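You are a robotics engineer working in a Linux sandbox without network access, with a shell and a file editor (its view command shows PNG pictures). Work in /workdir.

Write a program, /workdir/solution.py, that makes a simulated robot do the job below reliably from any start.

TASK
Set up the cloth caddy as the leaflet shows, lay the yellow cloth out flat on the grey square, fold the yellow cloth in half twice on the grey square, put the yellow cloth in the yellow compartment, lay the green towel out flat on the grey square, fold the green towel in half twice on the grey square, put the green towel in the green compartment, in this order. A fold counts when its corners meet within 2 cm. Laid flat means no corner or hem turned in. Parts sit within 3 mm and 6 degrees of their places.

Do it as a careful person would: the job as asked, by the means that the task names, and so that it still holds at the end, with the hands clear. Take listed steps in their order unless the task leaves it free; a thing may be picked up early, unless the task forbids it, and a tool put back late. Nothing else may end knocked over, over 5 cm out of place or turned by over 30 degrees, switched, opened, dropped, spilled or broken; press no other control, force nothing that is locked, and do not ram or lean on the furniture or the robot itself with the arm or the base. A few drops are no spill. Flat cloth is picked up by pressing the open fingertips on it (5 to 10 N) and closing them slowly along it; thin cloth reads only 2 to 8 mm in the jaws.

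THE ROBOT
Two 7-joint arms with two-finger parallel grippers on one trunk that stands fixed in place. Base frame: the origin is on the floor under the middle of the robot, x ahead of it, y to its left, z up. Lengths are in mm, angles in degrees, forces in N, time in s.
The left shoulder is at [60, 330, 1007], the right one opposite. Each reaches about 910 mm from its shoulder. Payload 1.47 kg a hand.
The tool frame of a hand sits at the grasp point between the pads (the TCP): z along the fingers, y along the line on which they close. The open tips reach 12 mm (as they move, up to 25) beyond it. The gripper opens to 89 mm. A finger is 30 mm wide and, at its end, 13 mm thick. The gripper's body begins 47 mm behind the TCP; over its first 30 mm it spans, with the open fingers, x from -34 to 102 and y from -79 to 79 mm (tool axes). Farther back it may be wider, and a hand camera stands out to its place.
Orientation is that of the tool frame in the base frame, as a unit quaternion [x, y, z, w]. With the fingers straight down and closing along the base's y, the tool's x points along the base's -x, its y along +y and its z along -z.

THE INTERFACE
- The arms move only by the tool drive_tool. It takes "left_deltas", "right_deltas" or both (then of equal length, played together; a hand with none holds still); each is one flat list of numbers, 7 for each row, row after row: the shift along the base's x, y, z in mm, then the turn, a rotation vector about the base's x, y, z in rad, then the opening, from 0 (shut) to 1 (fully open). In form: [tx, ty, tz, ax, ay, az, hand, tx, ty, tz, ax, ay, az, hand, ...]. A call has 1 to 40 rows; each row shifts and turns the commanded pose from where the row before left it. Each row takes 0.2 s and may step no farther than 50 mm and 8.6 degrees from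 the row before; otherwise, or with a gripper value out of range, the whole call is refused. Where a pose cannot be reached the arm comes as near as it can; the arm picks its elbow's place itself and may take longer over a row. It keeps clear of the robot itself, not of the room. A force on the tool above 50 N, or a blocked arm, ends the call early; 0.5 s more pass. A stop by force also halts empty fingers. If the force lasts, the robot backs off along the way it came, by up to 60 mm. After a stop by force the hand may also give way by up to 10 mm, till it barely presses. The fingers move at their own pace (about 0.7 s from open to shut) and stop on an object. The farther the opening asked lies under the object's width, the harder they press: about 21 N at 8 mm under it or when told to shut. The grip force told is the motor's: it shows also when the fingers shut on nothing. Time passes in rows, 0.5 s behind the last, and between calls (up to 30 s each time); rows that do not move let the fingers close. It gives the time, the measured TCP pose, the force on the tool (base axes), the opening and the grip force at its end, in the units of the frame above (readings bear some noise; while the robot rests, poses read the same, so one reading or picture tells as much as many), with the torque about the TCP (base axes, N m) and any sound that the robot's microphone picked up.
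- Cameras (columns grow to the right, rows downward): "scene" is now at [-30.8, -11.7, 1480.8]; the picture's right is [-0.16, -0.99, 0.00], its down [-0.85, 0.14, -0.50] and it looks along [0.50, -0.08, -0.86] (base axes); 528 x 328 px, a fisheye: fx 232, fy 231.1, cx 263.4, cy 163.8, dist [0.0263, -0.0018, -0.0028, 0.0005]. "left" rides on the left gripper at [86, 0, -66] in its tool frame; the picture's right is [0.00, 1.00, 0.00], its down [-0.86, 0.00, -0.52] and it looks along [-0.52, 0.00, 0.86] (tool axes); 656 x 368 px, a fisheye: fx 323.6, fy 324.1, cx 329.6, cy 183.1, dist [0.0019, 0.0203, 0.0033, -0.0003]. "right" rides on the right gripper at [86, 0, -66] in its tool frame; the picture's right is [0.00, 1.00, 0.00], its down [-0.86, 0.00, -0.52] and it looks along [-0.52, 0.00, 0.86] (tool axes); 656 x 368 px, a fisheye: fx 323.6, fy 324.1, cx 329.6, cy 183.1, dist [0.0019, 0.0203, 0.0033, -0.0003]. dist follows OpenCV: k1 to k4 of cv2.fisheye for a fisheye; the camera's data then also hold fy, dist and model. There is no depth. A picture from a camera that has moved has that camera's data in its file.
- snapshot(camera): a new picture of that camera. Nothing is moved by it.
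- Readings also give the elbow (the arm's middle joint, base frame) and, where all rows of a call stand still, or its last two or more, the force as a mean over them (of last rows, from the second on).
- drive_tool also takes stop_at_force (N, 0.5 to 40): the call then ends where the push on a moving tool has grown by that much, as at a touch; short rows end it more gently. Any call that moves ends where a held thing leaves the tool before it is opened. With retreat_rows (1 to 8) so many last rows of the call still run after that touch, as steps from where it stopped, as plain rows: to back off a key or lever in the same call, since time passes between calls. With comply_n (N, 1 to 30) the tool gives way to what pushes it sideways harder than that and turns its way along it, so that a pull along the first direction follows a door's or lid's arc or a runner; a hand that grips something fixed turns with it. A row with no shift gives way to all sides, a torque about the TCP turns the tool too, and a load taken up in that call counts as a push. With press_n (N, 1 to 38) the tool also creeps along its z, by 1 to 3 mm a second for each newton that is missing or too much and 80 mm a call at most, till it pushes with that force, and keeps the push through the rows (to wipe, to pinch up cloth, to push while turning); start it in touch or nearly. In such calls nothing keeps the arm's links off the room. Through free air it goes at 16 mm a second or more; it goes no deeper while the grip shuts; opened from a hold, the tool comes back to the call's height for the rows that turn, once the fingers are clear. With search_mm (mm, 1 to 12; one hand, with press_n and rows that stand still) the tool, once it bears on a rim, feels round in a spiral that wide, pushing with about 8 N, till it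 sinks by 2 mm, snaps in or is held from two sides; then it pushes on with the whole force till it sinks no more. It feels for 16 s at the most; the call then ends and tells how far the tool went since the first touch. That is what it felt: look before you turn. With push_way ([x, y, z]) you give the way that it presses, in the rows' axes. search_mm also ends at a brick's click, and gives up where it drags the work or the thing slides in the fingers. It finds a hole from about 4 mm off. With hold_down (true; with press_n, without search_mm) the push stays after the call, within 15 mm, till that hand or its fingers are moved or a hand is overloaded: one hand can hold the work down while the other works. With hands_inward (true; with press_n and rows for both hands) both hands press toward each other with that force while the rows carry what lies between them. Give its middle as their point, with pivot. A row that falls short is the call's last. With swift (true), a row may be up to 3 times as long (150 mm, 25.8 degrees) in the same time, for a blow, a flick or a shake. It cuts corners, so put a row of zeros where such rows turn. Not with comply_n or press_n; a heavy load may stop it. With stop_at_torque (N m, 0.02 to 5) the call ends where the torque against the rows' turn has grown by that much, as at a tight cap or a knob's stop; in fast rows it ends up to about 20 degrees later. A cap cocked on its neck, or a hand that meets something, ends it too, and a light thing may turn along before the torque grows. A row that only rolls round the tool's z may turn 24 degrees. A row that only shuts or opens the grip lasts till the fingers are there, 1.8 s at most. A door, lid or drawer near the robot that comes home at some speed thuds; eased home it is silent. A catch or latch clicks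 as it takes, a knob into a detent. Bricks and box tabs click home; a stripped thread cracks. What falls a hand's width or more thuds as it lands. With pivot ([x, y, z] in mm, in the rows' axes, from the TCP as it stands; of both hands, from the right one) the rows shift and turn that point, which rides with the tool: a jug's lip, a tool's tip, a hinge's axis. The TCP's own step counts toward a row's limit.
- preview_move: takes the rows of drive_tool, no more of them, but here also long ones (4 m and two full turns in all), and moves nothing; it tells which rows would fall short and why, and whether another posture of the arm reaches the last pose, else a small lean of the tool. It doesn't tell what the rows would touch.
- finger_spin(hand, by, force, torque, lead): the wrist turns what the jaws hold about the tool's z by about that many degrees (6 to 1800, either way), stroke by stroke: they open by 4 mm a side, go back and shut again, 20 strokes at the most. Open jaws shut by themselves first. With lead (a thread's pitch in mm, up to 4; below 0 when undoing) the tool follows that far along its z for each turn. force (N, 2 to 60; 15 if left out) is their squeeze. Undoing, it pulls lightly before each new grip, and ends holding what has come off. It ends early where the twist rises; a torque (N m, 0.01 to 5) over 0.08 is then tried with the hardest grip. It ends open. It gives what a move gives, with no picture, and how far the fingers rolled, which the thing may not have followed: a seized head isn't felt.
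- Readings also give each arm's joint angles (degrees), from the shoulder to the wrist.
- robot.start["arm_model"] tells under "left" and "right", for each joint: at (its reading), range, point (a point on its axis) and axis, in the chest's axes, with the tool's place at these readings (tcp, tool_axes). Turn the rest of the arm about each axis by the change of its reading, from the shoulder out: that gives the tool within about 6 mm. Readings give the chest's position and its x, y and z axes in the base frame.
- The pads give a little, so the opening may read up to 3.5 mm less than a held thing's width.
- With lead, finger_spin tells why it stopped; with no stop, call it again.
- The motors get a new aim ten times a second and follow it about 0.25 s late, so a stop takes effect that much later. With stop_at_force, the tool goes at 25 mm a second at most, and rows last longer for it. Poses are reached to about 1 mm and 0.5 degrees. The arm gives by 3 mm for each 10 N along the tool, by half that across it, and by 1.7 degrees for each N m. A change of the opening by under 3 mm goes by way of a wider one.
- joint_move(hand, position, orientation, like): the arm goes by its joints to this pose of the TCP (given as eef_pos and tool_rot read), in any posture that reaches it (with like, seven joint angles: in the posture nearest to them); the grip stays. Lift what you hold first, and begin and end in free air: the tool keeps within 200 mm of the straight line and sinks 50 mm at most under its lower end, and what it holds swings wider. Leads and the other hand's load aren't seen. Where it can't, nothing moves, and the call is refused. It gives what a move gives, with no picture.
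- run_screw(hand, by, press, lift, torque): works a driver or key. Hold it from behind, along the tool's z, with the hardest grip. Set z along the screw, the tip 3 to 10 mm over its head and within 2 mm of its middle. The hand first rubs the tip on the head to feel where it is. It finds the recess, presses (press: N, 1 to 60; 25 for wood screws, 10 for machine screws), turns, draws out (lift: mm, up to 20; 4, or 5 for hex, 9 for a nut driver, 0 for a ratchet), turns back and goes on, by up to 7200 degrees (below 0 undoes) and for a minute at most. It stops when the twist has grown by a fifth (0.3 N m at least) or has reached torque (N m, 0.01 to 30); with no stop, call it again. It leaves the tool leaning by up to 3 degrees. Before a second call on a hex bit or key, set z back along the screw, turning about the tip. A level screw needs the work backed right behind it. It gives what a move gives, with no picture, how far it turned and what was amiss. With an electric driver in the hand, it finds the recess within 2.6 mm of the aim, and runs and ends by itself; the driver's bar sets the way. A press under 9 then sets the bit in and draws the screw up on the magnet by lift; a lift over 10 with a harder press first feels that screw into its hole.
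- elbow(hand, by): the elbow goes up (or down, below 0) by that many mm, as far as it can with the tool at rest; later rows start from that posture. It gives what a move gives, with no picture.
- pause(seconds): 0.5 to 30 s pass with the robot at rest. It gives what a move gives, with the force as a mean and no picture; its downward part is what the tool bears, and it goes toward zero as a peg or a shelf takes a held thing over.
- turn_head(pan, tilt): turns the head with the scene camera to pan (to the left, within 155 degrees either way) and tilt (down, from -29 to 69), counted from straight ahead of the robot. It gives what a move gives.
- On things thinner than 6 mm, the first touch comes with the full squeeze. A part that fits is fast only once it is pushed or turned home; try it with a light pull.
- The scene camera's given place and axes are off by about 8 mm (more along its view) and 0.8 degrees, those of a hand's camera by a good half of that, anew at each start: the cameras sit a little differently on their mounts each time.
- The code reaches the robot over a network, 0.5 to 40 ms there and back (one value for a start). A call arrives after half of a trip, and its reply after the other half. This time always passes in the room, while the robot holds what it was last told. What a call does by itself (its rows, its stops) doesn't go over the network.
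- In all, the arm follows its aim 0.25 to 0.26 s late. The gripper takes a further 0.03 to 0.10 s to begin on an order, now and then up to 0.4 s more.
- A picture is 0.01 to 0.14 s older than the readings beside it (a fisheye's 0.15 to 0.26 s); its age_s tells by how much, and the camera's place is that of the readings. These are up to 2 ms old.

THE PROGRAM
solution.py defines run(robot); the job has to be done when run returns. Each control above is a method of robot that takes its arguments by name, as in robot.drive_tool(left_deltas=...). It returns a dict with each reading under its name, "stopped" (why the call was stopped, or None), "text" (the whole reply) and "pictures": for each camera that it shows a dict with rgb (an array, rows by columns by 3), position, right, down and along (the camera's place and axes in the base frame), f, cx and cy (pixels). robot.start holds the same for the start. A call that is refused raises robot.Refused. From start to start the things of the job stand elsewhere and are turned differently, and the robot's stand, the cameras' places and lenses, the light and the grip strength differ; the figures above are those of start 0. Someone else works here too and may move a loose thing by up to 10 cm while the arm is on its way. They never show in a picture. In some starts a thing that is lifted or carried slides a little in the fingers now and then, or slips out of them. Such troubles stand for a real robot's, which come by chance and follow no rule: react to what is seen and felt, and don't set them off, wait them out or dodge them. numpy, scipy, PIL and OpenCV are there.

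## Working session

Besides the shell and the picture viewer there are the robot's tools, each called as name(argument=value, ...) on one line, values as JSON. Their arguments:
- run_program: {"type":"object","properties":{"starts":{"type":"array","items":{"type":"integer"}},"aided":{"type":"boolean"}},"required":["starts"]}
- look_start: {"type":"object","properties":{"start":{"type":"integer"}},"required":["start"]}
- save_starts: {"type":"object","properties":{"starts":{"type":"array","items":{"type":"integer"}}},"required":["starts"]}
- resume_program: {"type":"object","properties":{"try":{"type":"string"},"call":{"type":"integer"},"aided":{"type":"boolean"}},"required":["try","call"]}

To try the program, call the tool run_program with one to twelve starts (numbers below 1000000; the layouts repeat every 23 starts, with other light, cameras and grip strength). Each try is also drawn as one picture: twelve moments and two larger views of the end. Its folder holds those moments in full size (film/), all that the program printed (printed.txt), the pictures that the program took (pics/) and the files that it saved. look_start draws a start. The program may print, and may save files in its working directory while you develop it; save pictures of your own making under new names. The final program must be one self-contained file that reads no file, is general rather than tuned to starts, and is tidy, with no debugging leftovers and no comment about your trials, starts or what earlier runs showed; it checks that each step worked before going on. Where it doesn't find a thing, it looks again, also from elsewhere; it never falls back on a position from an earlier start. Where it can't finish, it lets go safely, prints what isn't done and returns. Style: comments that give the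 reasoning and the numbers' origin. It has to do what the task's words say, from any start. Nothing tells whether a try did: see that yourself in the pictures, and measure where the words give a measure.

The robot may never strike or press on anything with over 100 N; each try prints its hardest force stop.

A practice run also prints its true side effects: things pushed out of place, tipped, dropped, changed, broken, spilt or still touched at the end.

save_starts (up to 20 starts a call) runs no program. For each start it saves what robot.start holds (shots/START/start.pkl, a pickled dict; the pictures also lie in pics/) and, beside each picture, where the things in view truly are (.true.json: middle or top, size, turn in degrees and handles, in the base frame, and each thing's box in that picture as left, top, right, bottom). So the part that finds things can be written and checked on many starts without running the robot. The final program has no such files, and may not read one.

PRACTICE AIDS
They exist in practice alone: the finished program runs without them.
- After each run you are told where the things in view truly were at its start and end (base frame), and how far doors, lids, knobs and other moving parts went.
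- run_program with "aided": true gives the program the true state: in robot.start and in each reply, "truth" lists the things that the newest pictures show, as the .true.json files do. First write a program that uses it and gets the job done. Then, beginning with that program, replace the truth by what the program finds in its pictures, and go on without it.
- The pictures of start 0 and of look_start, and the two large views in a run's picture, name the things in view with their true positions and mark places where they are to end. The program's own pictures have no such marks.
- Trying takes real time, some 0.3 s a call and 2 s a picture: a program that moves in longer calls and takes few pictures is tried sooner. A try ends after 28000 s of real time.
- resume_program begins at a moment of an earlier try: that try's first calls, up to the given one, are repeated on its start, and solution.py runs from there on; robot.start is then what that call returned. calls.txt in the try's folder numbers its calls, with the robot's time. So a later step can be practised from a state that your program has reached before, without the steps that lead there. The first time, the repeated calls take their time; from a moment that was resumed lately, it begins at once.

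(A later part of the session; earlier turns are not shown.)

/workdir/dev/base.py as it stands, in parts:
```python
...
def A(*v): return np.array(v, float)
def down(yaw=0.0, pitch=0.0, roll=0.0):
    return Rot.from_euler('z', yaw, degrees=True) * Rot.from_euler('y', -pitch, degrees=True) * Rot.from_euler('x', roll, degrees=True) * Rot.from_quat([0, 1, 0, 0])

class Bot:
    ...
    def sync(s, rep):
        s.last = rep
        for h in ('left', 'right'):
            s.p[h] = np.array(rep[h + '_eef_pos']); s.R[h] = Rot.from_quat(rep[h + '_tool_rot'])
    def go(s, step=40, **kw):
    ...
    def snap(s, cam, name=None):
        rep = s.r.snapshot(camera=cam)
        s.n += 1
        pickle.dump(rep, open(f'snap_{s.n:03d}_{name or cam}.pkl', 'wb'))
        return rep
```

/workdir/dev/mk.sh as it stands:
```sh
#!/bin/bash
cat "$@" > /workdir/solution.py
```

View /workdir/dev/m.png

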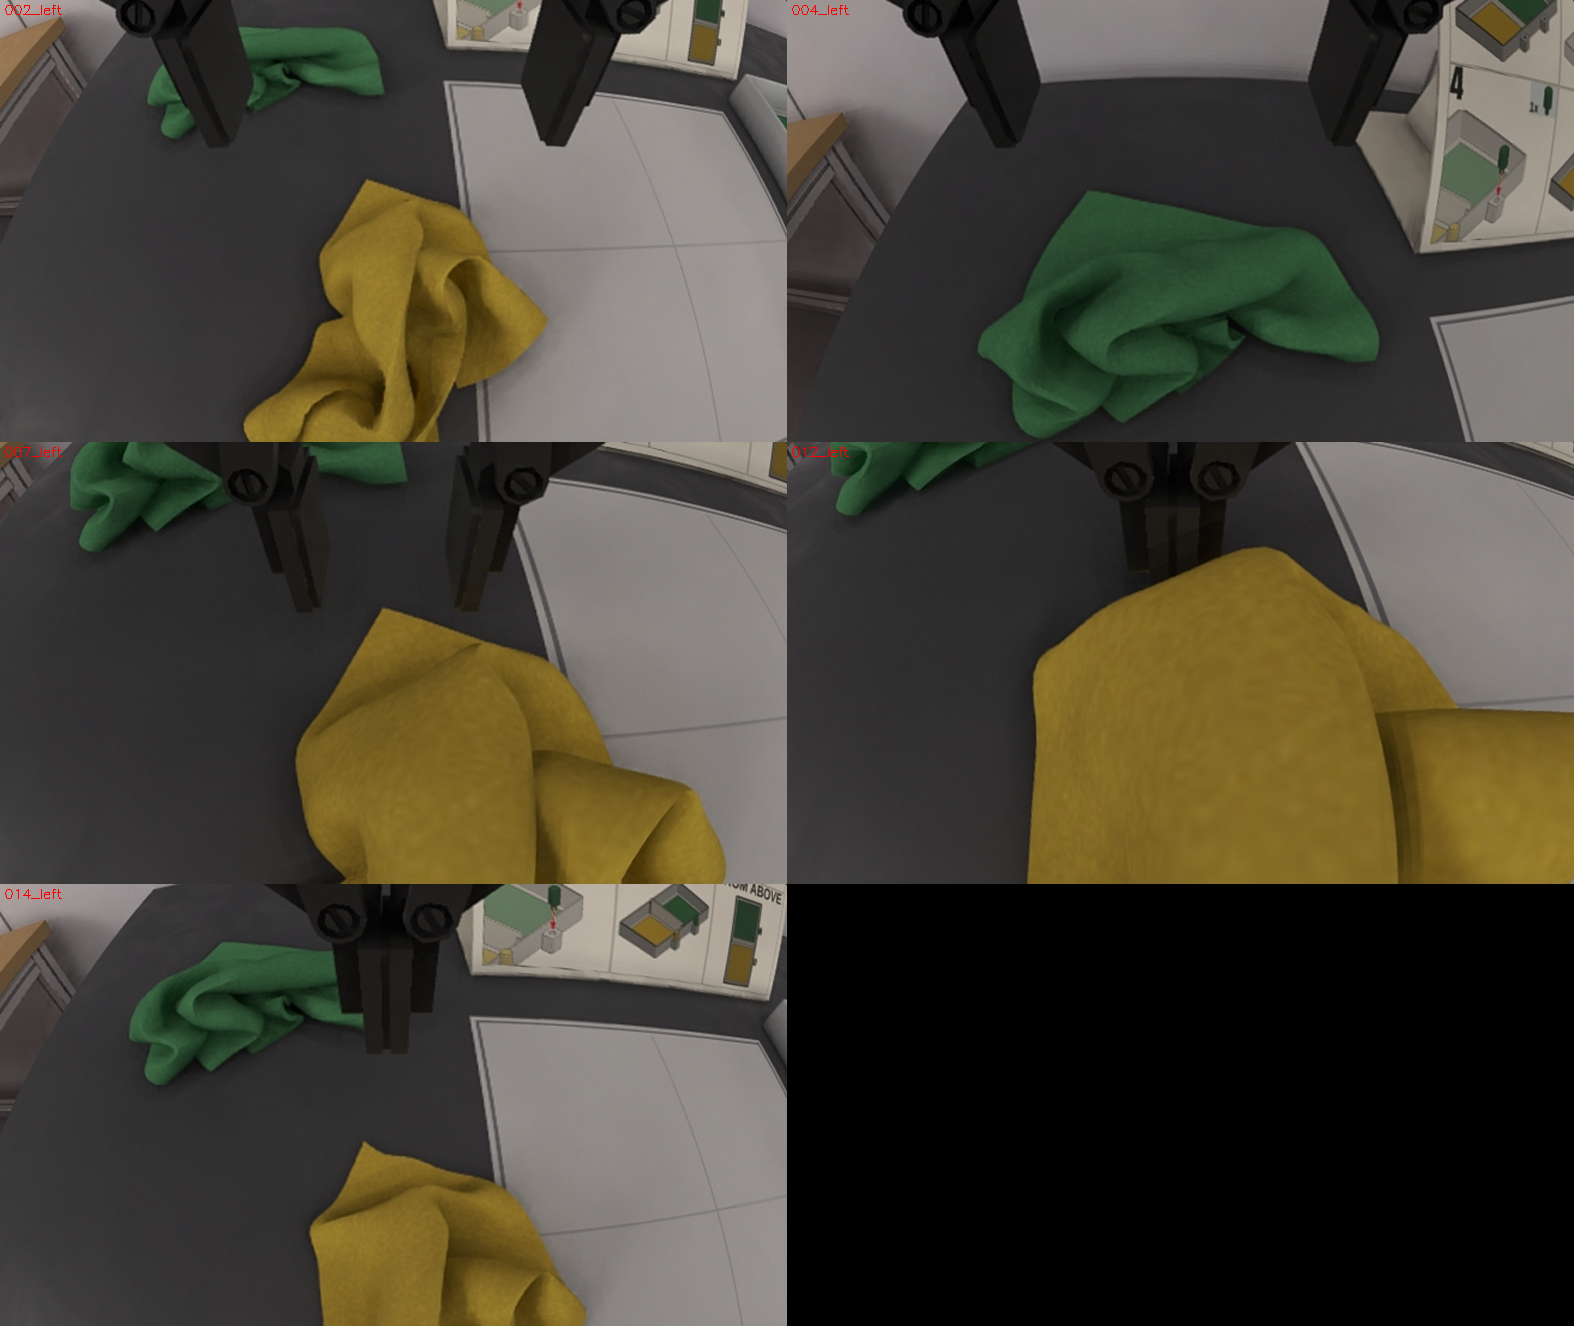

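```bash
cd /workdir; cat > dev/e2.py <<'E'

def truth(rep, name):
    for t in rep.get('truth', []):
        if t['name'] == name: return t
def pinch(b, h, g0, n=10, f=7):
    r = b.r.drive_tool(**{h+'_deltas': sum([[0,0,0,0,0,0,g] for g in np.linspace(g0,0,n)], []) + [0]*7*2}, press_n=f)
    b.sync(r); b.g[h] = 0
    print('pinch', r[h+'_eef_pos'], r[h+'_opening'], r['time'])
def run(robot):
    b = Bot(robot)
    name = 'yellow cloth' if int(robot.start['left_eef_pos'][0]) in (442, 531) else 'green towel'
    c = np.array(truth(robot.start, name)['centre'])
    R = down(0, 0 if c[0] < 650 else 20)
    b.go(left=(A(c[0], c[1], 830), R, 0.7))
    r = b.snap('left')
    b.go(left=(A(c[0], c[1], 785), R))
    r = b.go(left=(A(c[0], c[1], 745), R), stop_at_force=4)
    pinch(b, 'left', 0.7)
    r = b.go(left=(A(c[0], c[1], 900),), step=20)
    print(r['left_opening'])
    r = b.go(left=(A(480, 120, 1200), down(-60, 20)), right=(A(480, -200, 1000), down(80, 50)), step=30)
    print(r['text'])
    robot.pause(seconds=1)
    r = b.snap('right'); print(truth(r, name))
    r = b.snap('left'); print(truth(r, name))
    r = b.snap('scene'); print(truth(r, name))
E
dev/mk.sh dev/base.py dev/e2.py
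```

```text
(no output)
```

run_program(starts=[0,1,3,4], aided=true)

```text
start 0: the program ran to its end; ended at 23 s after 11 calls; force stops 0; side effects: cc duster is still touched; picture: runs/005_start0/film.png
truly, at the start (base frame, mm): divider middle [739.0, -521.0, 770.0], turned -7.0 degrees; yellow marker peg middle [590.0, -596.0, 761.0], turned 106.0 degrees; green marker peg middle [582.0, -530.0, 761.0], turned 14.0 degrees; yellow cloth middle [539.0, 218.0, 762.0]; grey square top [605.0, -5.0, 740.0], turned -90.0 degrees; yellow compartment top [526.0, -300.0, 744.0], turned -90.0 degrees; green towel middle [786.0, 354.0, 759.0]; green compartment top [714.0, -300.0, 744.0], turned -90.0 degrees; marker holder middle [525.0, -480.0, 749.0], turned -90.0 degrees
truly, at the end (base frame, mm): divider middle [739.0, -521.0, 770.0], turned -7.0 degrees; yellow marker peg middle [590.0, -596.0, 761.0], turned 106.0 degrees; green marker peg middle [582.0, -530.0, 761.0], turned 14.0 degrees; yellow cloth middle [484.0, 120.0, 1168.0]; grey square top [605.0, -5.0, 740.0], turned -90.0 degrees; yellow compartment top [526.0, -300.0, 744.0], turned -90.0 degrees; green towel middle [786.0, 354.0, 759.0]; green compartment top [714.0, -300.0, 744.0], turned -90.0 degrees; cloth caddy middle [620.0, -313.0, 762.0], turned -90.0 degrees; marker holder middle [525.0, -480.0, 749.0], turned -90.0 degrees
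stopped stopped in row 1 (left hand): the force on the tool changed by as much as was asked; the commanded pose now lies on the row's line, as far along as the tool got
short left [539. 218. 745.] [539.3 217.9 762.7] [29.1, 24.3, -15.8, 123.6, 11.8, 33.3, -175.3]
pinch [540.8, 217.2, 766.8] 7.4 13.9
short left [539. 218. 900.] [537.  217.8 895.9] [26.3, 8.4, -13.7, 119.3, 2.9, 52.2, -168.9]
6.6
time: 21.6
left_eef_pos: [478.5, 121.9, 1200.5]
left_tool_rot: [0.491, 0.854, -0.084, 0.152]
left_ft_force: [0.3, 1.0, -0.1]
left_wrist_torque: [0.04, -0.01, 0.03]
left_opening: 6.6
left_finger_force: 1.8
left_joint angles: [-50.1, 57.9, 128.8, 92.8, -52.1, 100.4, -175.1]
left_elbow: [238.3, 484.2, 1192.0]
right_eef_pos: [479.5, -199.9, 1000.7]
right_tool_rot: [-0.581, 0.695, 0.273, 0.324]
right_ft_force: [-0.8, 0.6, 0.4]
right_wrist_torque: [-0.03, 0.02, 0.01]
right_opening: 88.9
right_finger_force: 0.0
right_joint angles: [-17.2, -11.6, 11.8, 134.2, 58.7, 67.7, 65.3]
right_elbow: [55.5, -317.1, 1304.7]
left joints allow a turn about the tool's z of: [0.0, -360.0]
right joints allow a turn about the tool's z of: [110.0, -240.0]
chest position: [0.0, -0.1, 1006.9]
chest axes: [[1.0, 0.0, 0.0], [0.0, 1.0, 0.0], [0.0, 0.0, 1.0]]
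head pan, tilt: [-9.3, 59.8]
{'name': 'yellow cloth', 'centre': [484.0, 120.0, 1168.0], 'corners': [[490.0, 25.0, 1164.0], [533.0, 74.0, 1116.0], [484.0, 226.0, 1143.0], [419.0, 180.0, 1111.0]], 'top_z': 1236.0}
{'name': 'yellow cloth', 'centre': [484.0, 120.0, 1168.0], 'corners': [[491.0, 25.0, 1164.0], [533.0, 74.0, 1116.0], [484.0, 226.0, 1143.0], [419.0, 180.0, 1111.0]], 'top_z': 1236.0}
{'name': 'yellow cloth', 'centre': [484.0, 120.0, 1168.0], 'corners': [[491.0, 25.0, 1164.0], [533.0, 74.0, 1116.0], [484.0, 226.0, 1143.0], [419.0, 180.0, 1111.0]], 'top_z': 1236.0}

start 1: the program ran to its end; ended at 18 s after 11 calls; force stops 0; side effects: cc duster is still touched; picture: runs/005_start1/film.png
truly, at the start (base frame, mm): divider middle [724.0, -602.0, 770.0], turned -1.0 degrees; yellow marker peg middle [625.0, -657.0, 761.0], turned -112.0 degrees; green marker peg middle [431.0, -628.0, 761.0], turned -150.0 degrees; yellow cloth middle [537.0, 207.0, 757.0]; grey square top [605.0, -105.0, 740.0], turned -90.0 degrees; yellow compartment top [526.0, -400.0, 744.0], turned -90.0 degrees; green towel middle [773.0, 208.0, 758.0]; green compartment top [714.0, -400.0, 744.0], turned -90.0 degrees; marker holder middle [525.0, -580.0, 749.0], turned -90.0 degrees
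truly, at the end (base frame, mm): divider middle [724.0, -602.0, 770.0], turned -1.0 degrees; green marker peg middle [431.0, -628.0, 761.0], turned -150.0 degrees; yellow cloth middle [491.0, 118.0, 1165.0]; grey square top [605.0, -105.0, 740.0], turned -90.0 degrees; yellow compartment top [526.0, -400.0, 744.0], turned -90.0 degrees; green towel middle [773.0, 208.0, 758.0]; cloth caddy middle [620.0, -413.0, 762.0], turned -90.0 degrees
stopped stopped in row 1 (left hand): the force on the tool changed by as much as was asked; the commanded pose now lies on the row's line, as far along as the tool got
short left [537. 207. 745.] [536.4 206.1 762.6] [-1.8, 24.5, 16.3, 123.3, -12.0, 33.6, -157.0]
pinch [539.0, 205.7, 767.6] 4.6 8.9
short left [537. 207. 900.] [534.2 207.9 895.2] [-5.4, 9.1, 20.6, 118.9, -4.0, 52.8, -162.7]
4.6
time: 16.6
left_eef_pos: [480.8, 120.0, 1201.2]
left_tool_rot: [0.492, 0.853, -0.085, 0.149]
left_ft_force: [0.6, -0.6, -0.3]
left_wrist_torque: [-0.03, 0.0, 0.06]
left_opening: 4.6
left_finger_force: 17.5
left_joint angles: [-40.5, 66.1, 134.2, 90.6, -62.2, 109.9, -170.4]
left_elbow: [277.2, 464.1, 1157.7]
right_eef_pos: [478.9, -199.5, 999.3]
right_tool_rot: [-0.583, 0.696, 0.27, 0.322]
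right_ft_force: [-0.1, -0.5, 0.5]
right_wrist_torque: [-0.02, 0.02, 0.01]
right_opening: 88.7
right_finger_force: 0.1
right_joint angles: [4.3, -11.8, -7.9, 135.0, 55.4, 63.9, 67.4]
right_elbow: [52.1, -335.7, 1301.9]
left joints allow a turn about the tool's z of: [10.0, -360.0]
right joints allow a turn about the tool's z of: [110.0, -240.0]
chest position: [0.1, 0.1, 1007.1]
chest axes: [[1.0, 0.0001, 0.0], [-0.0001, 1.0, 0.0], [0.0, 0.0, 1.0]]
head pan, tilt: [-11.6, 45.1]
{'name': 'yellow cloth', 'centre': [491.0, 118.0, 1165.0], 'corners': [[465.0, 26.0, 1165.0], [559.0, 54.0, 1166.0], [470.0, 211.0, 1122.0], [454.0, 203.0, 1122.0]], 'top_z': 1228.0}
{'name': 'yellow cloth', 'centre': [491.0, 118.0, 1165.0], 'corners': [[465.0, 26.0, 1165.0], [559.0, 54.0, 1166.0], [470.0, 211.0, 1122.0], [454.0, 203.0, 1122.0]], 'top_z': 1228.0}
{'name': 'yellow cloth', 'centre': [491.0, 118.0, 1165.0], 'corners': [[465.0, 26.0, 1165.0], [559.0, 54.0, 1166.0], [470.0, 211.0, 1122.0], [454.0, 203.0, 1122.0]], 'top_z': 1228.0}

start 3: the program ran to its end; ended at 16 s after 11 calls; force stops 0; side effects: cc towel is still touched; picture: runs/005_start3/film.png
truly, at the start (base frame, mm): divider middle [739.0, -569.0, 770.0], turned -24.0 degrees; yellow marker peg middle [510.0, -583.0, 761.0], turned -26.0 degrees; green marker peg middle [438.0, -555.0, 761.0], turned 67.0 degrees; yellow cloth middle [514.0, 287.0, 757.0]; grey square top [605.0, -55.0, 740.0], turned -90.0 degrees; yellow compartment top [526.0, -350.0, 744.0], turned -90.0 degrees; green towel middle [769.0, 258.0, 758.0]; green compartment top [714.0, -350.0, 744.0], turned -90.0 degrees; marker holder middle [525.0, -530.0, 749.0], turned -90.0 degrees
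truly, at the end (base frame, mm): divider middle [739.0, -569.0, 770.0], turned -24.0 degrees; yellow marker peg middle [510.0, -583.0, 761.0], turned -26.0 degrees; green marker peg middle [438.0, -555.0, 761.0], turned 67.0 degrees; yellow cloth middle [514.0, 287.0, 757.0]; grey square top [605.0, -55.0, 740.0], turned -90.0 degrees; yellow compartment top [526.0, -350.0, 744.0], turned -90.0 degrees; green towel middle [483.0, 122.0, 1131.0]; cloth caddy middle [620.0, -363.0, 762.0], turned -90.0 degrees; marker holder middle [525.0, -530.0, 749.0], turned -90.0 degrees
stopped stopped in row 1 (left hand): the force on the tool changed by as much as was asked; the commanded pose now lies on the row's line, as far along as the tool got
short left [769. 258. 745.] [768.8 258.5 778.7] [0.5, 48.7, 6.8, 84.5, -13.7, 27.5, -164.8]
pinch [772.9, 256.0, 780.1] 15.9 9.0
short left [769. 258. 900.] [766.7 260.4 892.8] [-1.3, 38.2, 9.9, 82.5, -12.9, 40.5, -166.3]
14.6
time: 14.9
left_eef_pos: [479.7, 120.6, 1200.7]
left_tool_rot: [0.49, 0.854, -0.089, 0.151]
left_ft_force: [-0.1, 0.5, -0.2]
left_wrist_torque: [-0.01, -0.04, 0.15]
left_opening: 13.8
left_finger_force: 15.4
left_joint angles: [-50.0, 57.9, 128.5, 92.5, -51.8, 100.1, -175.0]
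left_elbow: [239.0, 480.5, 1191.7]
right_eef_pos: [480.3, -199.2, 999.1]
right_tool_rot: [-0.583, 0.694, 0.271, 0.324]
right_ft_force: [-0.6, -0.4, 0.1]
right_wrist_torque: [0.04, 0.0, -0.03]
right_opening: 89.1
right_finger_force: 0.0
right_joint angles: [-33.1, -12.6, 26.7, 134.0, 61.2, 70.1, 63.5]
right_elbow: [56.6, -299.5, 1301.9]
left joints allow a turn about the tool's z of: [0.0, -360.0]
right joints allow a turn about the tool's z of: [110.0, -240.0]
chest position: [0.2, 0.0, 1007.1]
chest axes: [[1.0, 0.0001, 0.0], [-0.0001, 1.0, 0.0], [0.0, 0.0, 1.0]]
head pan, tilt: [-12.5, 52.7]
{'name': 'green towel', 'centre': [483.0, 122.0, 1131.0], 'corners': [[500.0, 41.0, 1123.0], [543.0, 118.0, 1103.0], [452.0, 196.0, 1075.0], [419.0, 159.0, 1118.0]], 'top_z': 1201.0}
{'name': 'green towel', 'centre': [483.0, 122.0, 1131.0], 'corners': [[500.0, 41.0, 1123.0], [544.0, 117.0, 1103.0], [452.0, 196.0, 1075.0], [419.0, 159.0, 1118.0]], 'top_z': 1201.0}
{'name': 'green towel', 'centre': [483.0, 122.0, 1131.0], 'corners': [[500.0, 41.0, 1123.0], [544.0, 117.0, 1103.0], [452.0, 196.0, 1075.0], [419.0, 159.0, 1118.0]], 'top_z': 1201.0}

start 4: the program ran to its end; ended at 18 s after 11 calls; force stops 0; side effects: cc towel is still touched; picture: runs/005_start4/film.png
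truly, at the start (base frame, mm): divider middle [729.0, -552.0, 770.0], turned -1.0 degrees; yellow marker peg middle [555.0, -589.0, 761.0], turned -112.0 degrees; green marker peg middle [453.0, -551.0, 761.0], turned 149.0 degrees; yellow cloth middle [547.0, 284.0, 758.0]; grey square top [605.0, -55.0, 740.0], turned -90.0 degrees; yellow compartment top [526.0, -350.0, 744.0], turned -90.0 degrees; green towel middle [781.0, 273.0, 759.0]; green compartment top [714.0, -350.0, 744.0], turned -90.0 degrees; marker holder middle [525.0, -530.0, 749.0], turned -90.0 degrees
truly, at the end (base frame, mm): divider middle [729.0, -552.0, 770.0], turned -1.0 degrees; yellow marker peg middle [555.0, -589.0, 761.0], turned -112.0 degrees; green marker peg middle [453.0, -551.0, 761.0], turned 149.0 degrees; yellow cloth middle [547.0, 284.0, 758.0]; grey square top [605.0, -55.0, 740.0], turned -90.0 degrees; yellow compartment top [526.0, -350.0, 744.0], turned -90.0 degrees; green towel middle [482.0, 125.0, 1127.0]; green compartment top [714.0, -350.0, 744.0], turned -90.0 degrees; cloth caddy middle [620.0, -363.0, 762.0], turned -90.0 degrees; marker holder middle [525.0, -530.0, 749.0], turned -90.0 degrees
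short left [781. 273. 830.] [783.2 270.6 829.2] [0.1, 46.2, 6.6, 79.8, -10.3, 34.6, -168.9]
stopped stopped in row 1 (left hand): the force on the tool changed by as much as was asked; the commanded pose now lies on the row's line, as far along as the tool got
short left [781. 273. 745.] [781.3 274.4 779.4] [-2.1, 50.9, 8.8, 80.5, -16.1, 29.6, -164.8]
pinch [784.0, 273.1, 782.4] 12.8 10.8
short left [781. 273. 900.] [778.3 273.4 891.9] [-4.3, 40.8, 12.7, 78.8, -14.6, 42.0, -167.0]
12.1
time: 16.4
left_eef_pos: [481.7, 120.9, 1200.9]
left_tool_rot: [0.49, 0.854, -0.086, 0.152]
left_ft_force: [0.2, 0.1, -0.5]
left_wrist_torque: [-0.01, -0.03, 0.19]
left_opening: 12.0
left_finger_force: 21.9
left_joint angles: [-49.9, 57.6, 128.3, 92.2, -52.0, 100.0, -175.3]
left_elbow: [241.0, 483.3, 1193.9]
right_eef_pos: [480.8, -199.2, 999.5]
right_tool_rot: [-0.583, 0.695, 0.271, 0.324]
right_ft_force: [0.6, 0.9, 0.5]
right_wrist_torque: [-0.03, 0.0, 0.0]
right_opening: 88.9
right_finger_force: 0.0
right_joint angles: [-10.9, -11.3, 6.2, 134.3, 57.9, 66.2, 65.7]
right_elbow: [54.3, -322.2, 1306.5]
left joints allow a turn about the tool's z of: [0.0, -360.0]
right joints allow a turn about the tool's z of: [110.0, -240.0]
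chest position: [-0.0, 0.2, 1006.8]
chest axes: [[1.0, 0.0001, 0.0001], [-0.0001, 1.0, -0.0001], [-0.0001, 0.0001, 1.0]]
head pan, tilt: [3.5, 48.0]
{'name': 'green towel', 'centre': [482.0, 125.0, 1127.0], 'corners': [[516.0, 64.0, 1068.0], [576.0, 101.0, 1100.0], [478.0, 201.0, 1061.0], [411.0, 103.0, 1108.0]], 'top_z': 1207.0}
{'name': 'green towel', 'centre': [482.0, 125.0, 1127.0], 'corners': [[516.0, 64.0, 1068.0], [576.0, 101.0, 1100.0], [478.0, 201.0, 1061.0], [411.0, 103.0, 1108.0]], 'top_z': 1207.0}
{'name': 'green towel', 'centre': [482.0, 125.0, 1127.0], 'corners': [[412.0, 90.0, 1119.0], [571.0, 89.0, 1087.0], [572.0, 116.0, 1106.0], [410.0, 176.0, 1117.0]], 'top_z': 1207.0}
```

```bash
cd /workdir; ls -la --time-style=full-iso runs/*/printed.txt runs/*/solution.py
```

```text
-rw-r--r-- 1 agent agent 1671 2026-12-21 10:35:29.407466959 +0000 runs/003_start0/printed.txt
-rw-r--r-- 1 agent agent 3090 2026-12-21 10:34:48.898812367 +0000 runs/003_start0/solution.py
-rw-r--r-- 1 agent agent 3015 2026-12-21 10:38:07.510812367 +0000 runs/004_start0/printed.txt
-rw-r--r-- 1 agent agent 3409 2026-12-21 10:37:31.550720792 +0000 runs/004_start0/solution.py
-rw-r--r-- 1 agent agent 1815 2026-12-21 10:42:08.251397900 +0000 runs/005_start0/printed.txt
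-rw-r--r-- 1 agent agent 3321 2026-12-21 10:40:26.142057595 +0000 runs/005_start0/solution.py
-rw-r--r-- 1 agent agent 1820 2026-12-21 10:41:46.304066912 +0000 runs/005_start1/printed.txt
-rw-r--r-- 1 agent agent 3321 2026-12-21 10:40:26.841713833 +0000 runs/005_start1/solution.py
-rw-r--r-- 1 agent agent 1822 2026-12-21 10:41:43.122812367 +0000 runs/005_start3/printed.txt
-rw-r--r-- 1 agent agent 3321 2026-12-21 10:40:27.046079632 +0000 runs/005_start3/solution.py
-rw-r--r-- 1 agent agent 1924 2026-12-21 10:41:33.362812367 +0000 runs/005_start4/printed.txt
-rw-r--r-- 1 agent agent 3321 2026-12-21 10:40:23.522303082 +0000 runs/005_start4/solution.py
```

```bash
cd /workdir; cat > dev/m2.py <<'E'
import sys, cv2, numpy as np, glob
# m2.py cols scale files... ; hand pictures are turned upright
cols, sc = int(sys.argv[1]), float(sys.argv[2]); fs = sys.argv[3:]
ims=[]
for f in fs:
    im=cv2.imread(f)
    if '/pics/' in f and 'scene' not in f: im=im[::-1,::-1].copy()
    im=cv2.resize(im,None,fx=sc,fy=sc,interpolation=cv2.INTER_CUBIC if sc>1 else cv2.INTER_AREA)
    pp=f.split('/'); cv2.putText(im,pp[1].split('start')[-1]+':'+pp[-1][:-4],(4,14),0,0.45,(0,0,255),1)
    ims.append(im)
H=max(i.shape[0] for i in ims); W=max(i.shape[1] for i in ims)
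rows=(len(ims)+cols-1)//cols
M=np.zeros((rows*H,cols*W,3),np.uint8)
for k,i in enumerate(ims): M[k//cols*H:k//cols*H+i.shape[0],k%cols*W:k%cols*W+i.shape[1]]=i
cv2.imwrite('/workdir/dev/m.png',M)
E
python3 dev/m2.py 3 0.8 $(for s in 0 1 3 4; do ls runs/005_start$s/pics/*.png | tail -3; done)
```

```text
(no output)
```

View /workdir/dev/m.png

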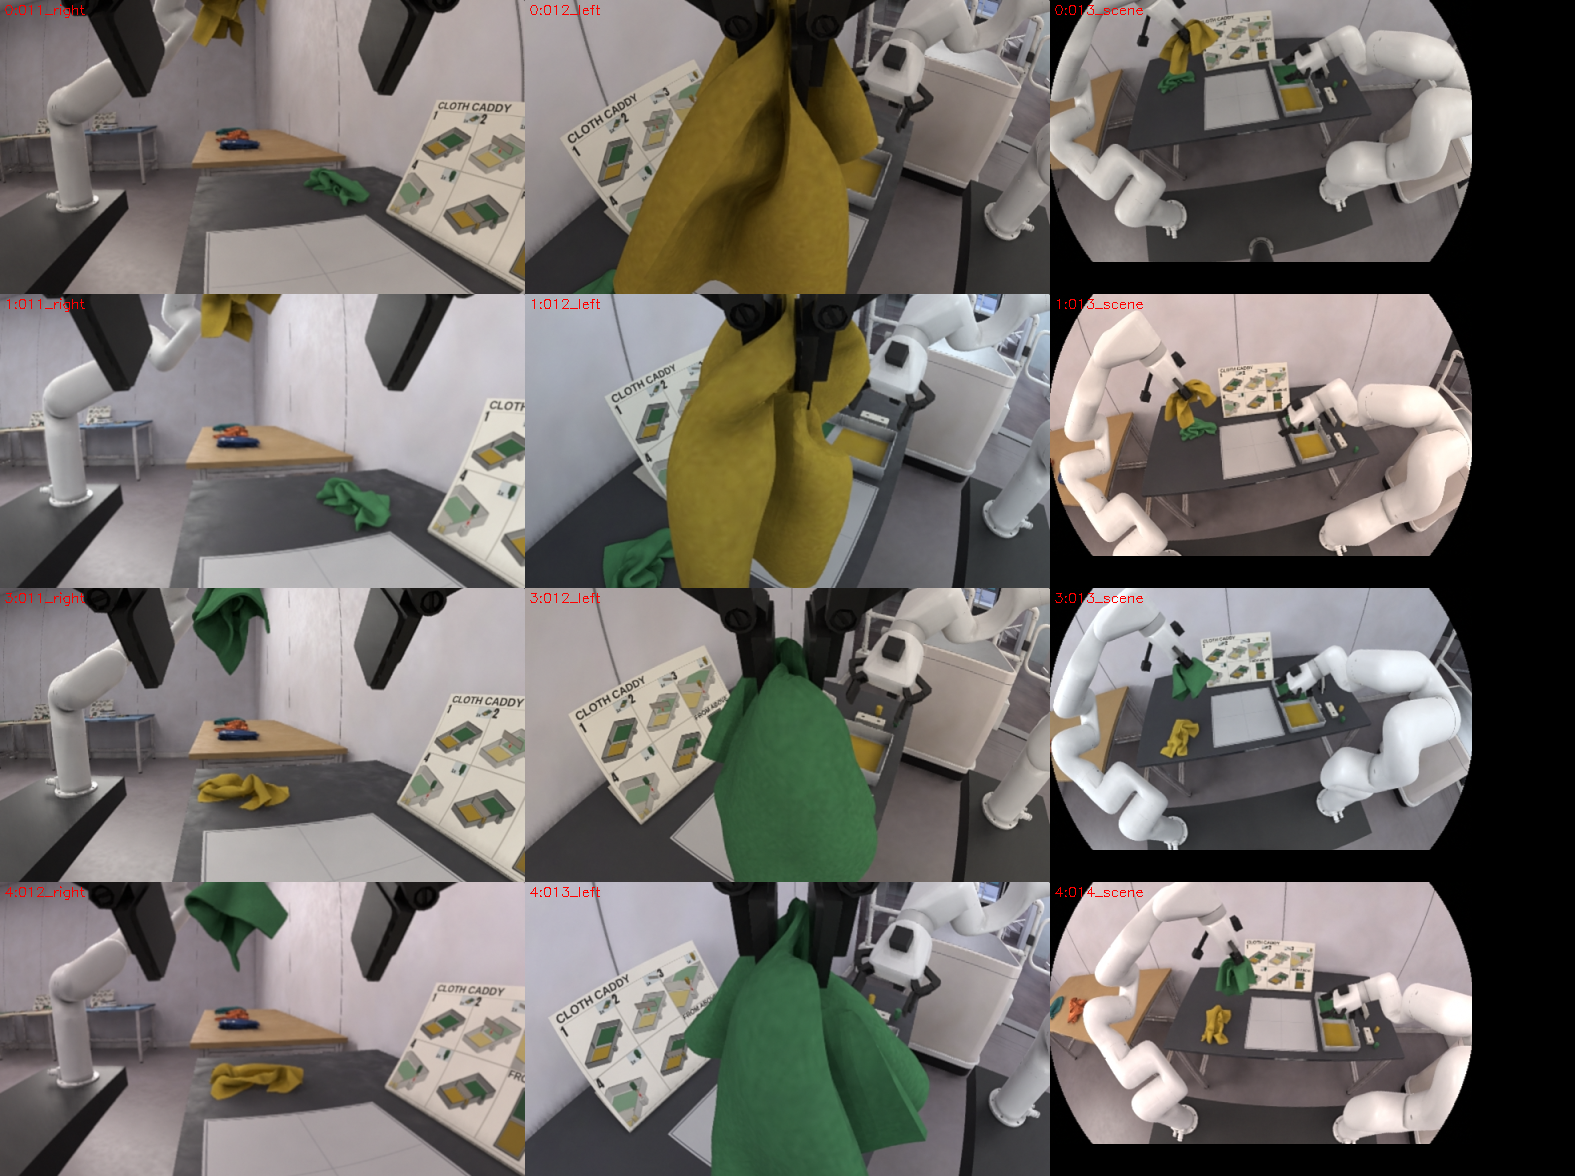

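```bash
cd /workdir; cat > dev/kin.py <<'E'
import numpy as np, pickle
from scipy.spatial.transform import Rotation as Rot
from scipy.optimize import least_squares
M = pickle.load(open('/workdir/shots/0/start.pkl','rb'))['arm_model']
def fk(h, q):
    m = M[h]; R = np.eye(3); t = np.zeros(3); pts=[]
    for p, a, q0, qi in zip(m['point'], m['axis'], m['at'], q):
        p = np.array(p); a = np.array(a)/np.linalg.norm(a)
        pts.append(R@p+t+[0,0,1007])
        Ri = Rot.from_rotvec(a*np.radians(qi-q0)).as_matrix()
        t = R@(p-Ri@p)+t; R = R@Ri
    return R@np.array(m['tcp'])+t+[0,0,1007], R@np.array(m['tool_axes']).T, pts
def ori(yaw, lean=0, way=0):
    w = np.radians(way)
    return Rot.from_rotvec(np.radians(lean)*np.array([np.sin(w), -np.cos(w), 0]))*Rot.from_euler('z', yaw, degrees=True)*Rot.from_quat([0,1,0,0])
def ik(h, p, R, q0=None, w=0.02):
    rg = np.array(M[h]['range']); R = R.as_matrix()
    best=None
    for j7 in ([-120,0,120] if q0 is None else [q0[6]]):
        q = np.array([0,10,0,100,0,60,j7],float) if q0 is None else np.array(q0,float)
        def f(x):
            a, B, _ = fk(h, x)
            return np.r_[a-p, 200*Rot.from_matrix(B@R.T).as_rotvec(), w*x[2], w*0.3*x[4]]
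        r = least_squares(f, q, bounds=(rg[:,0]+2, rg[:,1]-2))
        if best is None or r.cost<best.cost: best=r
    return np.round(best.x), round(float(np.linalg.norm(best.fun[:6])),1)
if __name__=='__main__':
    for h,p,o in [('left',(480,50,1000),(270,90,-90)),('left',(480,50,1200),(90,90,-90)),('left',(480,50,1200),(90,45,-90)),('left',(480,50,900),(270,90,-90)),
                  ('right',(480,-50,1000),(90,90,90)),('right',(480,-50,1200),(270,90,90)),('right',(480,-50,1200),(270,45,90)),
                  ('left',(740,25,766),(180,0,0)),('left',(740,25,766),(180,30,0)),('left',(470,25,766),(180,30,180)),('left',(470,25,766),(180,50,180)),('right',(740,-85,766),(180,0,0)),
                  ('left',(790,350,766),(180,10,0)),('left',(890,350,766),(180,30,0)),('right',(780,-440,790),(180,0,0)),('right',(780,-440,790),(180,10,0)),('right',(730,-565,790),(180,0,0)),('right',(672,-680,790),(180,0,0)),('right',(724,-602,800),(180,0,0)),
                  ('right',(714,-250,780),(180,0,0)),('right',(400,-400,950),(180,0,0))]:
        print(h,p,o,*ik(h,np.array(p,float),ori(*o)))
E
python3 dev/kin.py
```

```text
left (480, 50, 1000) (270, 90, -90) [   7.   40.   -3.  112.  -85.  -90. -152.] 0.0
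left (480, 50, 1200) (90, 90, -90) [   6.   -8.   -1.  123.   92.   85. -115.] 0.0
left (480, 50, 1200) (90, 45, -90) [ 16.  -8.  -1. 100.  44.  77. -81.] 0.0
left (480, 50, 900) (270, 90, -90) [   8.   55.   -4.  108.  -84.  -92. -163.] 0.0
right (480, -50, 1000) (90, 90, 90) [   7.   40.   -3.  112.  -85.  -90. -152.] 0.0
right (480, -50, 1200) (270, 90, 90) [   6.   -8.   -1.  123.   92.   85. -115.] 0.0
right (480, -50, 1200) (270, 45, 90) [ 16.  -8.  -1. 100.  44.  77. -81.] 0.0
left (740, 25, 766) (180, 0, 0) [24. 80.  0. 23. -0. 75. 24.] 13.0
left (740, 25, 766) (180, 30, 0) [ 28.  54.  -4.  79. -28.  22.  50.] 0.0
left (470, 25, 766) (180, 30, 180) [30. 43.  1. 88. 15. 75. 23.] 0.0
left (470, 25, 766) (180, 50, 180) [ 26.  64.   1.  58.  20. 104.  24.] 0.0
right (740, -85, 766) (180, 0, 0) [20. 75.  0. 32.  0. 74. 20.] 0.0
left (790, 350, 766) (180, 10, 0) [-2. 60.  0. 61.  0. 49. -2.] 0.0
left (890, 350, 766) (180, 30, 0) [-2. 78.  0. 36.  1. 35. -2.] 0.0
right (780, -440, 790) (180, 0, 0) [-9. 77. -0. 23.  0. 79. -9.] 2.7
right (780, -440, 790) (180, 10, 0) [ -9.  57.   0.  62.   2.  51. -10.] 0.0
right (730, -565, 790) (180, 0, 0) [-19.  64.   0.  47.   0.  69. -19.] 0.0
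right (672, -680, 790) (180, 0, 0) [-30.  62.   0.  51.   0.  67. -30.] 0.0
right (724, -602, 800) (180, 0, 0) [-22.  68.   0.  39.   0.  74. -22.] 0.0
right (714, -250, 780) (180, 0, 0) [ 7. 50. -0. 75. -0. 55.  7.] 0.0
right (400, -400, 950) (180, 0, 0) [-12. -23.  -0. 142.   0.  61. -12.] 0.0
```

```bash
cd /workdir; cat > dev/base.py <<'E'
import numpy as np, cv2, pickle, json
from scipy.spatial.transform import Rotation as Rot
L, R = 'left', 'right'
SIDE = {L: 1, R: -1}
TABLE = 740.0
def A(*v): return np.array(v, float)
def unit(v): return np.asarray(v, float) / (np.linalg.norm(v) + 1e-12)
def heading(a): return A(np.cos(np.radians(a)), np.sin(np.radians(a)), 0)
def bearing(v): return float(np.degrees(np.arctan2(v[1], v[0])))
UP = A(0, 0, 1)
def att(yaw, lean=0.0, way=0.0):
    return np.r_[yaw, lean * heading(way)[:2]]
def rot(a):
    return Rot.from_rotvec(np.radians([a[2], -a[1], 0])) * Rot.from_euler('z', a[0], degrees=True) * Rot.from_quat([0, 1, 0, 0])
def att_of(r, near):
    z = r.apply(UP); lean = np.degrees(np.arccos(np.clip(-z[2], -1, 1)))
    a = att(0, lean, bearing(z))
    yaw = bearing(-(rot(a) * Rot.from_quat([0, 1, 0, 0]).inv()).inv().apply(r.apply(A(1, 0, 0))))
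    a[0] = near + (yaw - near + 180) % 360 - 180
    return a
LOG = open('log.txt', 'a')
def log(*a):
    print(*[np.round(x, 1).tolist() if isinstance(x, np.ndarray) else round(x, 2) if isinstance(x, float) else x for x in a], file=LOG, flush=True)

class Bot:
    def __init__(s, robot):
        s.r = robot; s.last = robot.start; s.p = {}; s.a = {}; s.g = {}
        for h in (L, R):
            j = s.last[h + '_joint angles']; p = np.array(s.last[h + '_eef_pos'])
            az = bearing(p - A(60, 330 * SIDE[h], 0))
            s.a[h] = att(180 + az + SIDE[h] * j[6]); s.sync(h)
            o = s.last[h + '_opening']
            s.g[h] = 1.0 if o > 85 else 0.0 if o < 16 else o / 89
        s.n = 0; s.calls = 0
    def pos(s, h): return np.array(s.last[h + '_eef_pos'])
    def sync(s, h):
        s.p[h] = s.pos(h); s.a[h] = att_of(Rot.from_quat(s.last[h + '_tool_rot']), s.a[h][0])
    def call(s, name, **kw):
        s.calls += 1
        rep = getattr(s.r, name)(**kw)
        if 'left_eef_pos' in rep: s.last = rep
        return rep
    def path(s, ways, step=48.0, turn=8.3, hold=0, **kw):
        """ways: list of {hand: (p, att, grip)}"""
        hands = sorted({h for w in ways for h in w}); rows = {h: [] for h in hands}
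        for w in ways:
            tg = {}
            for h in hands:
                p, a, g = (list(w.get(h, ())) + [None] * 3)[:3]
                tg[h] = (s.p[h] if p is None else np.array(p, float), s.a[h] if a is None else np.array(a, float), s.g[h] if g is None else g)
            n = w.get('n', 1) if False else 1
            st = step
            n = max([1] + [int(np.ceil(np.linalg.norm(tg[h][0] - s.p[h]) / st - 1e-6)) for h in hands])
            while True:
                rs = {h: [rot(s.a[h] + (tg[h][1] - s.a[h]) * k / n) for k in range(n + 1)] for h in hands}
                dr = {h: [(rs[h][k + 1] * rs[h][k].inv()).as_rotvec() for k in range(n)] for h in hands}
                worst = max(np.degrees(np.linalg.norm(v)) for h in hands for v in dr[h])
                if worst <= turn: break
                n = max(n + 1, int(n * worst / turn))
            for h in hands:
                rows[h] += [[*((tg[h][0] - s.p[h]) / n), *v, tg[h][2]] for v in dr[h]]
                s.p[h], s.a[h], s.g[h] = tg[h]
        for h in hands: rows[h] += [[0] * 6 + [s.g[h]]] * hold
        return s.rows(rows, **kw)
    def rows(s, rows, **kw):
        n = len(next(iter(rows.values())))
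        for k in range(0, n, 40):
            rep = s.call('drive_tool', **{h + '_deltas': [float(x) for r in rows[h][k:k + 40] for x in r] for h in rows}, **kw)
            if rep['stopped']:
                if 'as much as was asked' not in rep['stopped']: log('STOP', rep['stopped'])
                break
        for h in rows:
            e = np.linalg.norm(s.pos(h) - s.p[h]); ea = np.degrees((Rot.from_quat(rep[h + '_tool_rot']) * rot(s.a[h]).inv()).magnitude())
            if (e > 6 or ea > 3) and not rep['stopped'] and 'press_n' not in kw: log('SHORT', h, s.p[h], s.a[h], s.pos(h), float(ea), rep[h + '_joint angles'])
            if rep['stopped'] or e > 6 or ea > 3: s.sync(h)
        return rep
    def go(s, **kw):
        w = {h: kw.pop(h) for h in (L, R) if h in kw}
        return s.path([w], **kw)
    def move(s, h, p=None, a=None, g=None, **kw): return s.path([{h: (p, a, g)}], **kw)
    def grip(s, h, g, n=3):
        hs = [h] if isinstance(h, str) else h
        for k in hs: s.g[k] = g
        return s.rows({k: [[0] * 6 + [g]] * n for k in hs})
    def snap(s, cam, name=None):
        rep = s.call('snapshot', camera=cam)
        s.n += 1; s.truth = rep.get('truth', [])
        pickle.dump(dict(rep, state={k: v for k, v in s.last.items() if k not in ('pictures', 'text', 'truth')}), open(f'snap_{s.n:03d}_{name or cam}.pkl', 'wb'))
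        return rep['pictures'][cam]
    def true(s, name, cam=None):
        if cam: s.snap(cam)
        for t in s.truth:
            if t['name'] == name: return t
    def corners(s, name, cam='scene'):
        t = s.true(name, cam)
        c = np.array(t['corners']); log('t=%.0f call=%d' % (s.last['time'], s.calls), 'corners', c.astype(int).tolist(), 'top', t['top_z'], 'open', s.last['left_opening'], s.last['right_opening'])
        return c
E
cat > dev/e3.py <<'E'

def pinch(b, h, n=10, f=7):
    g0 = b.g[h]
    r = b.rows({h: [[0]*6+[g] for g in np.linspace(g0,0,n)] + [[0]*7]*2}, press_n=f); b.g[h] = 0
    log('pinch', r[h+'_eef_pos'], r[h+'_opening'], r['time'])
def run(robot):
    b = Bot(robot); b.truth = robot.start['truth']
    k = [442, 531, 383, 457, 453, 440, 384, 438].index(int(robot.start['left_eef_pos'][0]))
    name = 'yellow cloth' if k % 2 == 0 else 'green towel'
    c = np.array(b.true(name)['centre'])
    log(name, b.a[L], b.a[R])
    lean = 0 if c[0] < 650 else 20
    if c[0] < 650: c[0] -= 50
    else: c[1] -= 50
    b.go(left=(A(c[0], c[1], 850), att(180, lean), 0.6), right=(A(450, -250, 1000), att(180)))
    b.move(L, A(c[0], c[1], 785))
    b.move(L, A(c[0], c[1], 745), stop_at_force=4)
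    pinch(b, L)
    b.path([{L: (A(c[0], c[1], 900),)}, {L: (A(500, 50, 1180), att(180, 30, -60)), R: (A(500, -200, 980), att(90, 80, 90))}], hold=3)
    log(b.last['left_joint angles'], b.last['right_joint angles'])
    c = b.corners(name, R); lo = c[np.argmin(c[:, 2])]
    tgt = lo + A(0, 10, 14)
    b.path([{R: (tgt - A(0, 90, 0), att(90, 90, 90), 0.7)}, {R: (tgt,)}])
    b.corners(name, R)
    b.grip(R, 0)
    b.corners(name, R)
    b.grip(L, 1)
    b.path([{L: (b.p[L] + A(-40, 120, 30),)}, {L: (A(500, 250, 1000), att(270, 70, -90)), R: (A(500, 0, 1180), att(90, 45, 90))}], hold=3)
    log(b.last['left_joint angles'], b.last['right_joint angles'])
    b.corners(name, L); b.snap('scene')
    for yaw in (150, 210, 270):
        b.move(R, None, att(yaw, 45, 90), hold=2)
        b.corners(name, L)
    c = b.corners(name, R); lo = c[np.argmin(c[:, 2])]
    tgt = lo + A(0, -10, 14)
    b.path([{L: (tgt + A(0, 90, 0), att(270, 80, -90), 0.7)}, {L: (tgt,)}])
    b.corners(name, L)
    b.grip(L, 0)
    d = np.linalg.norm(b.p[L] - b.p[R]); log('d', d)
    b.go(left=(A(500, d / 2, 1050), att(180, 60, -90)), right=(A(500, -d / 2, 1050), att(180, 60, 90)), hold=2)
    b.corners(name); b.snap(L)
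    log(b.last['left_joint angles'], b.last['right_joint angles'], b.last['left_ft_force'], b.last['right_ft_force'])
    b.go(left=(A(500, d / 2 + 40, 1050),), right=(A(500, -d / 2 - 40, 1050),), stop_at_force=3)
    log(b.p[L], b.p[R], b.last['left_ft_force'], b.last['right_ft_force'])
    b.corners(name); b.snap(L)
E
dev/mk.sh dev/base.py dev/e3.py
```

```text
(no output)
```

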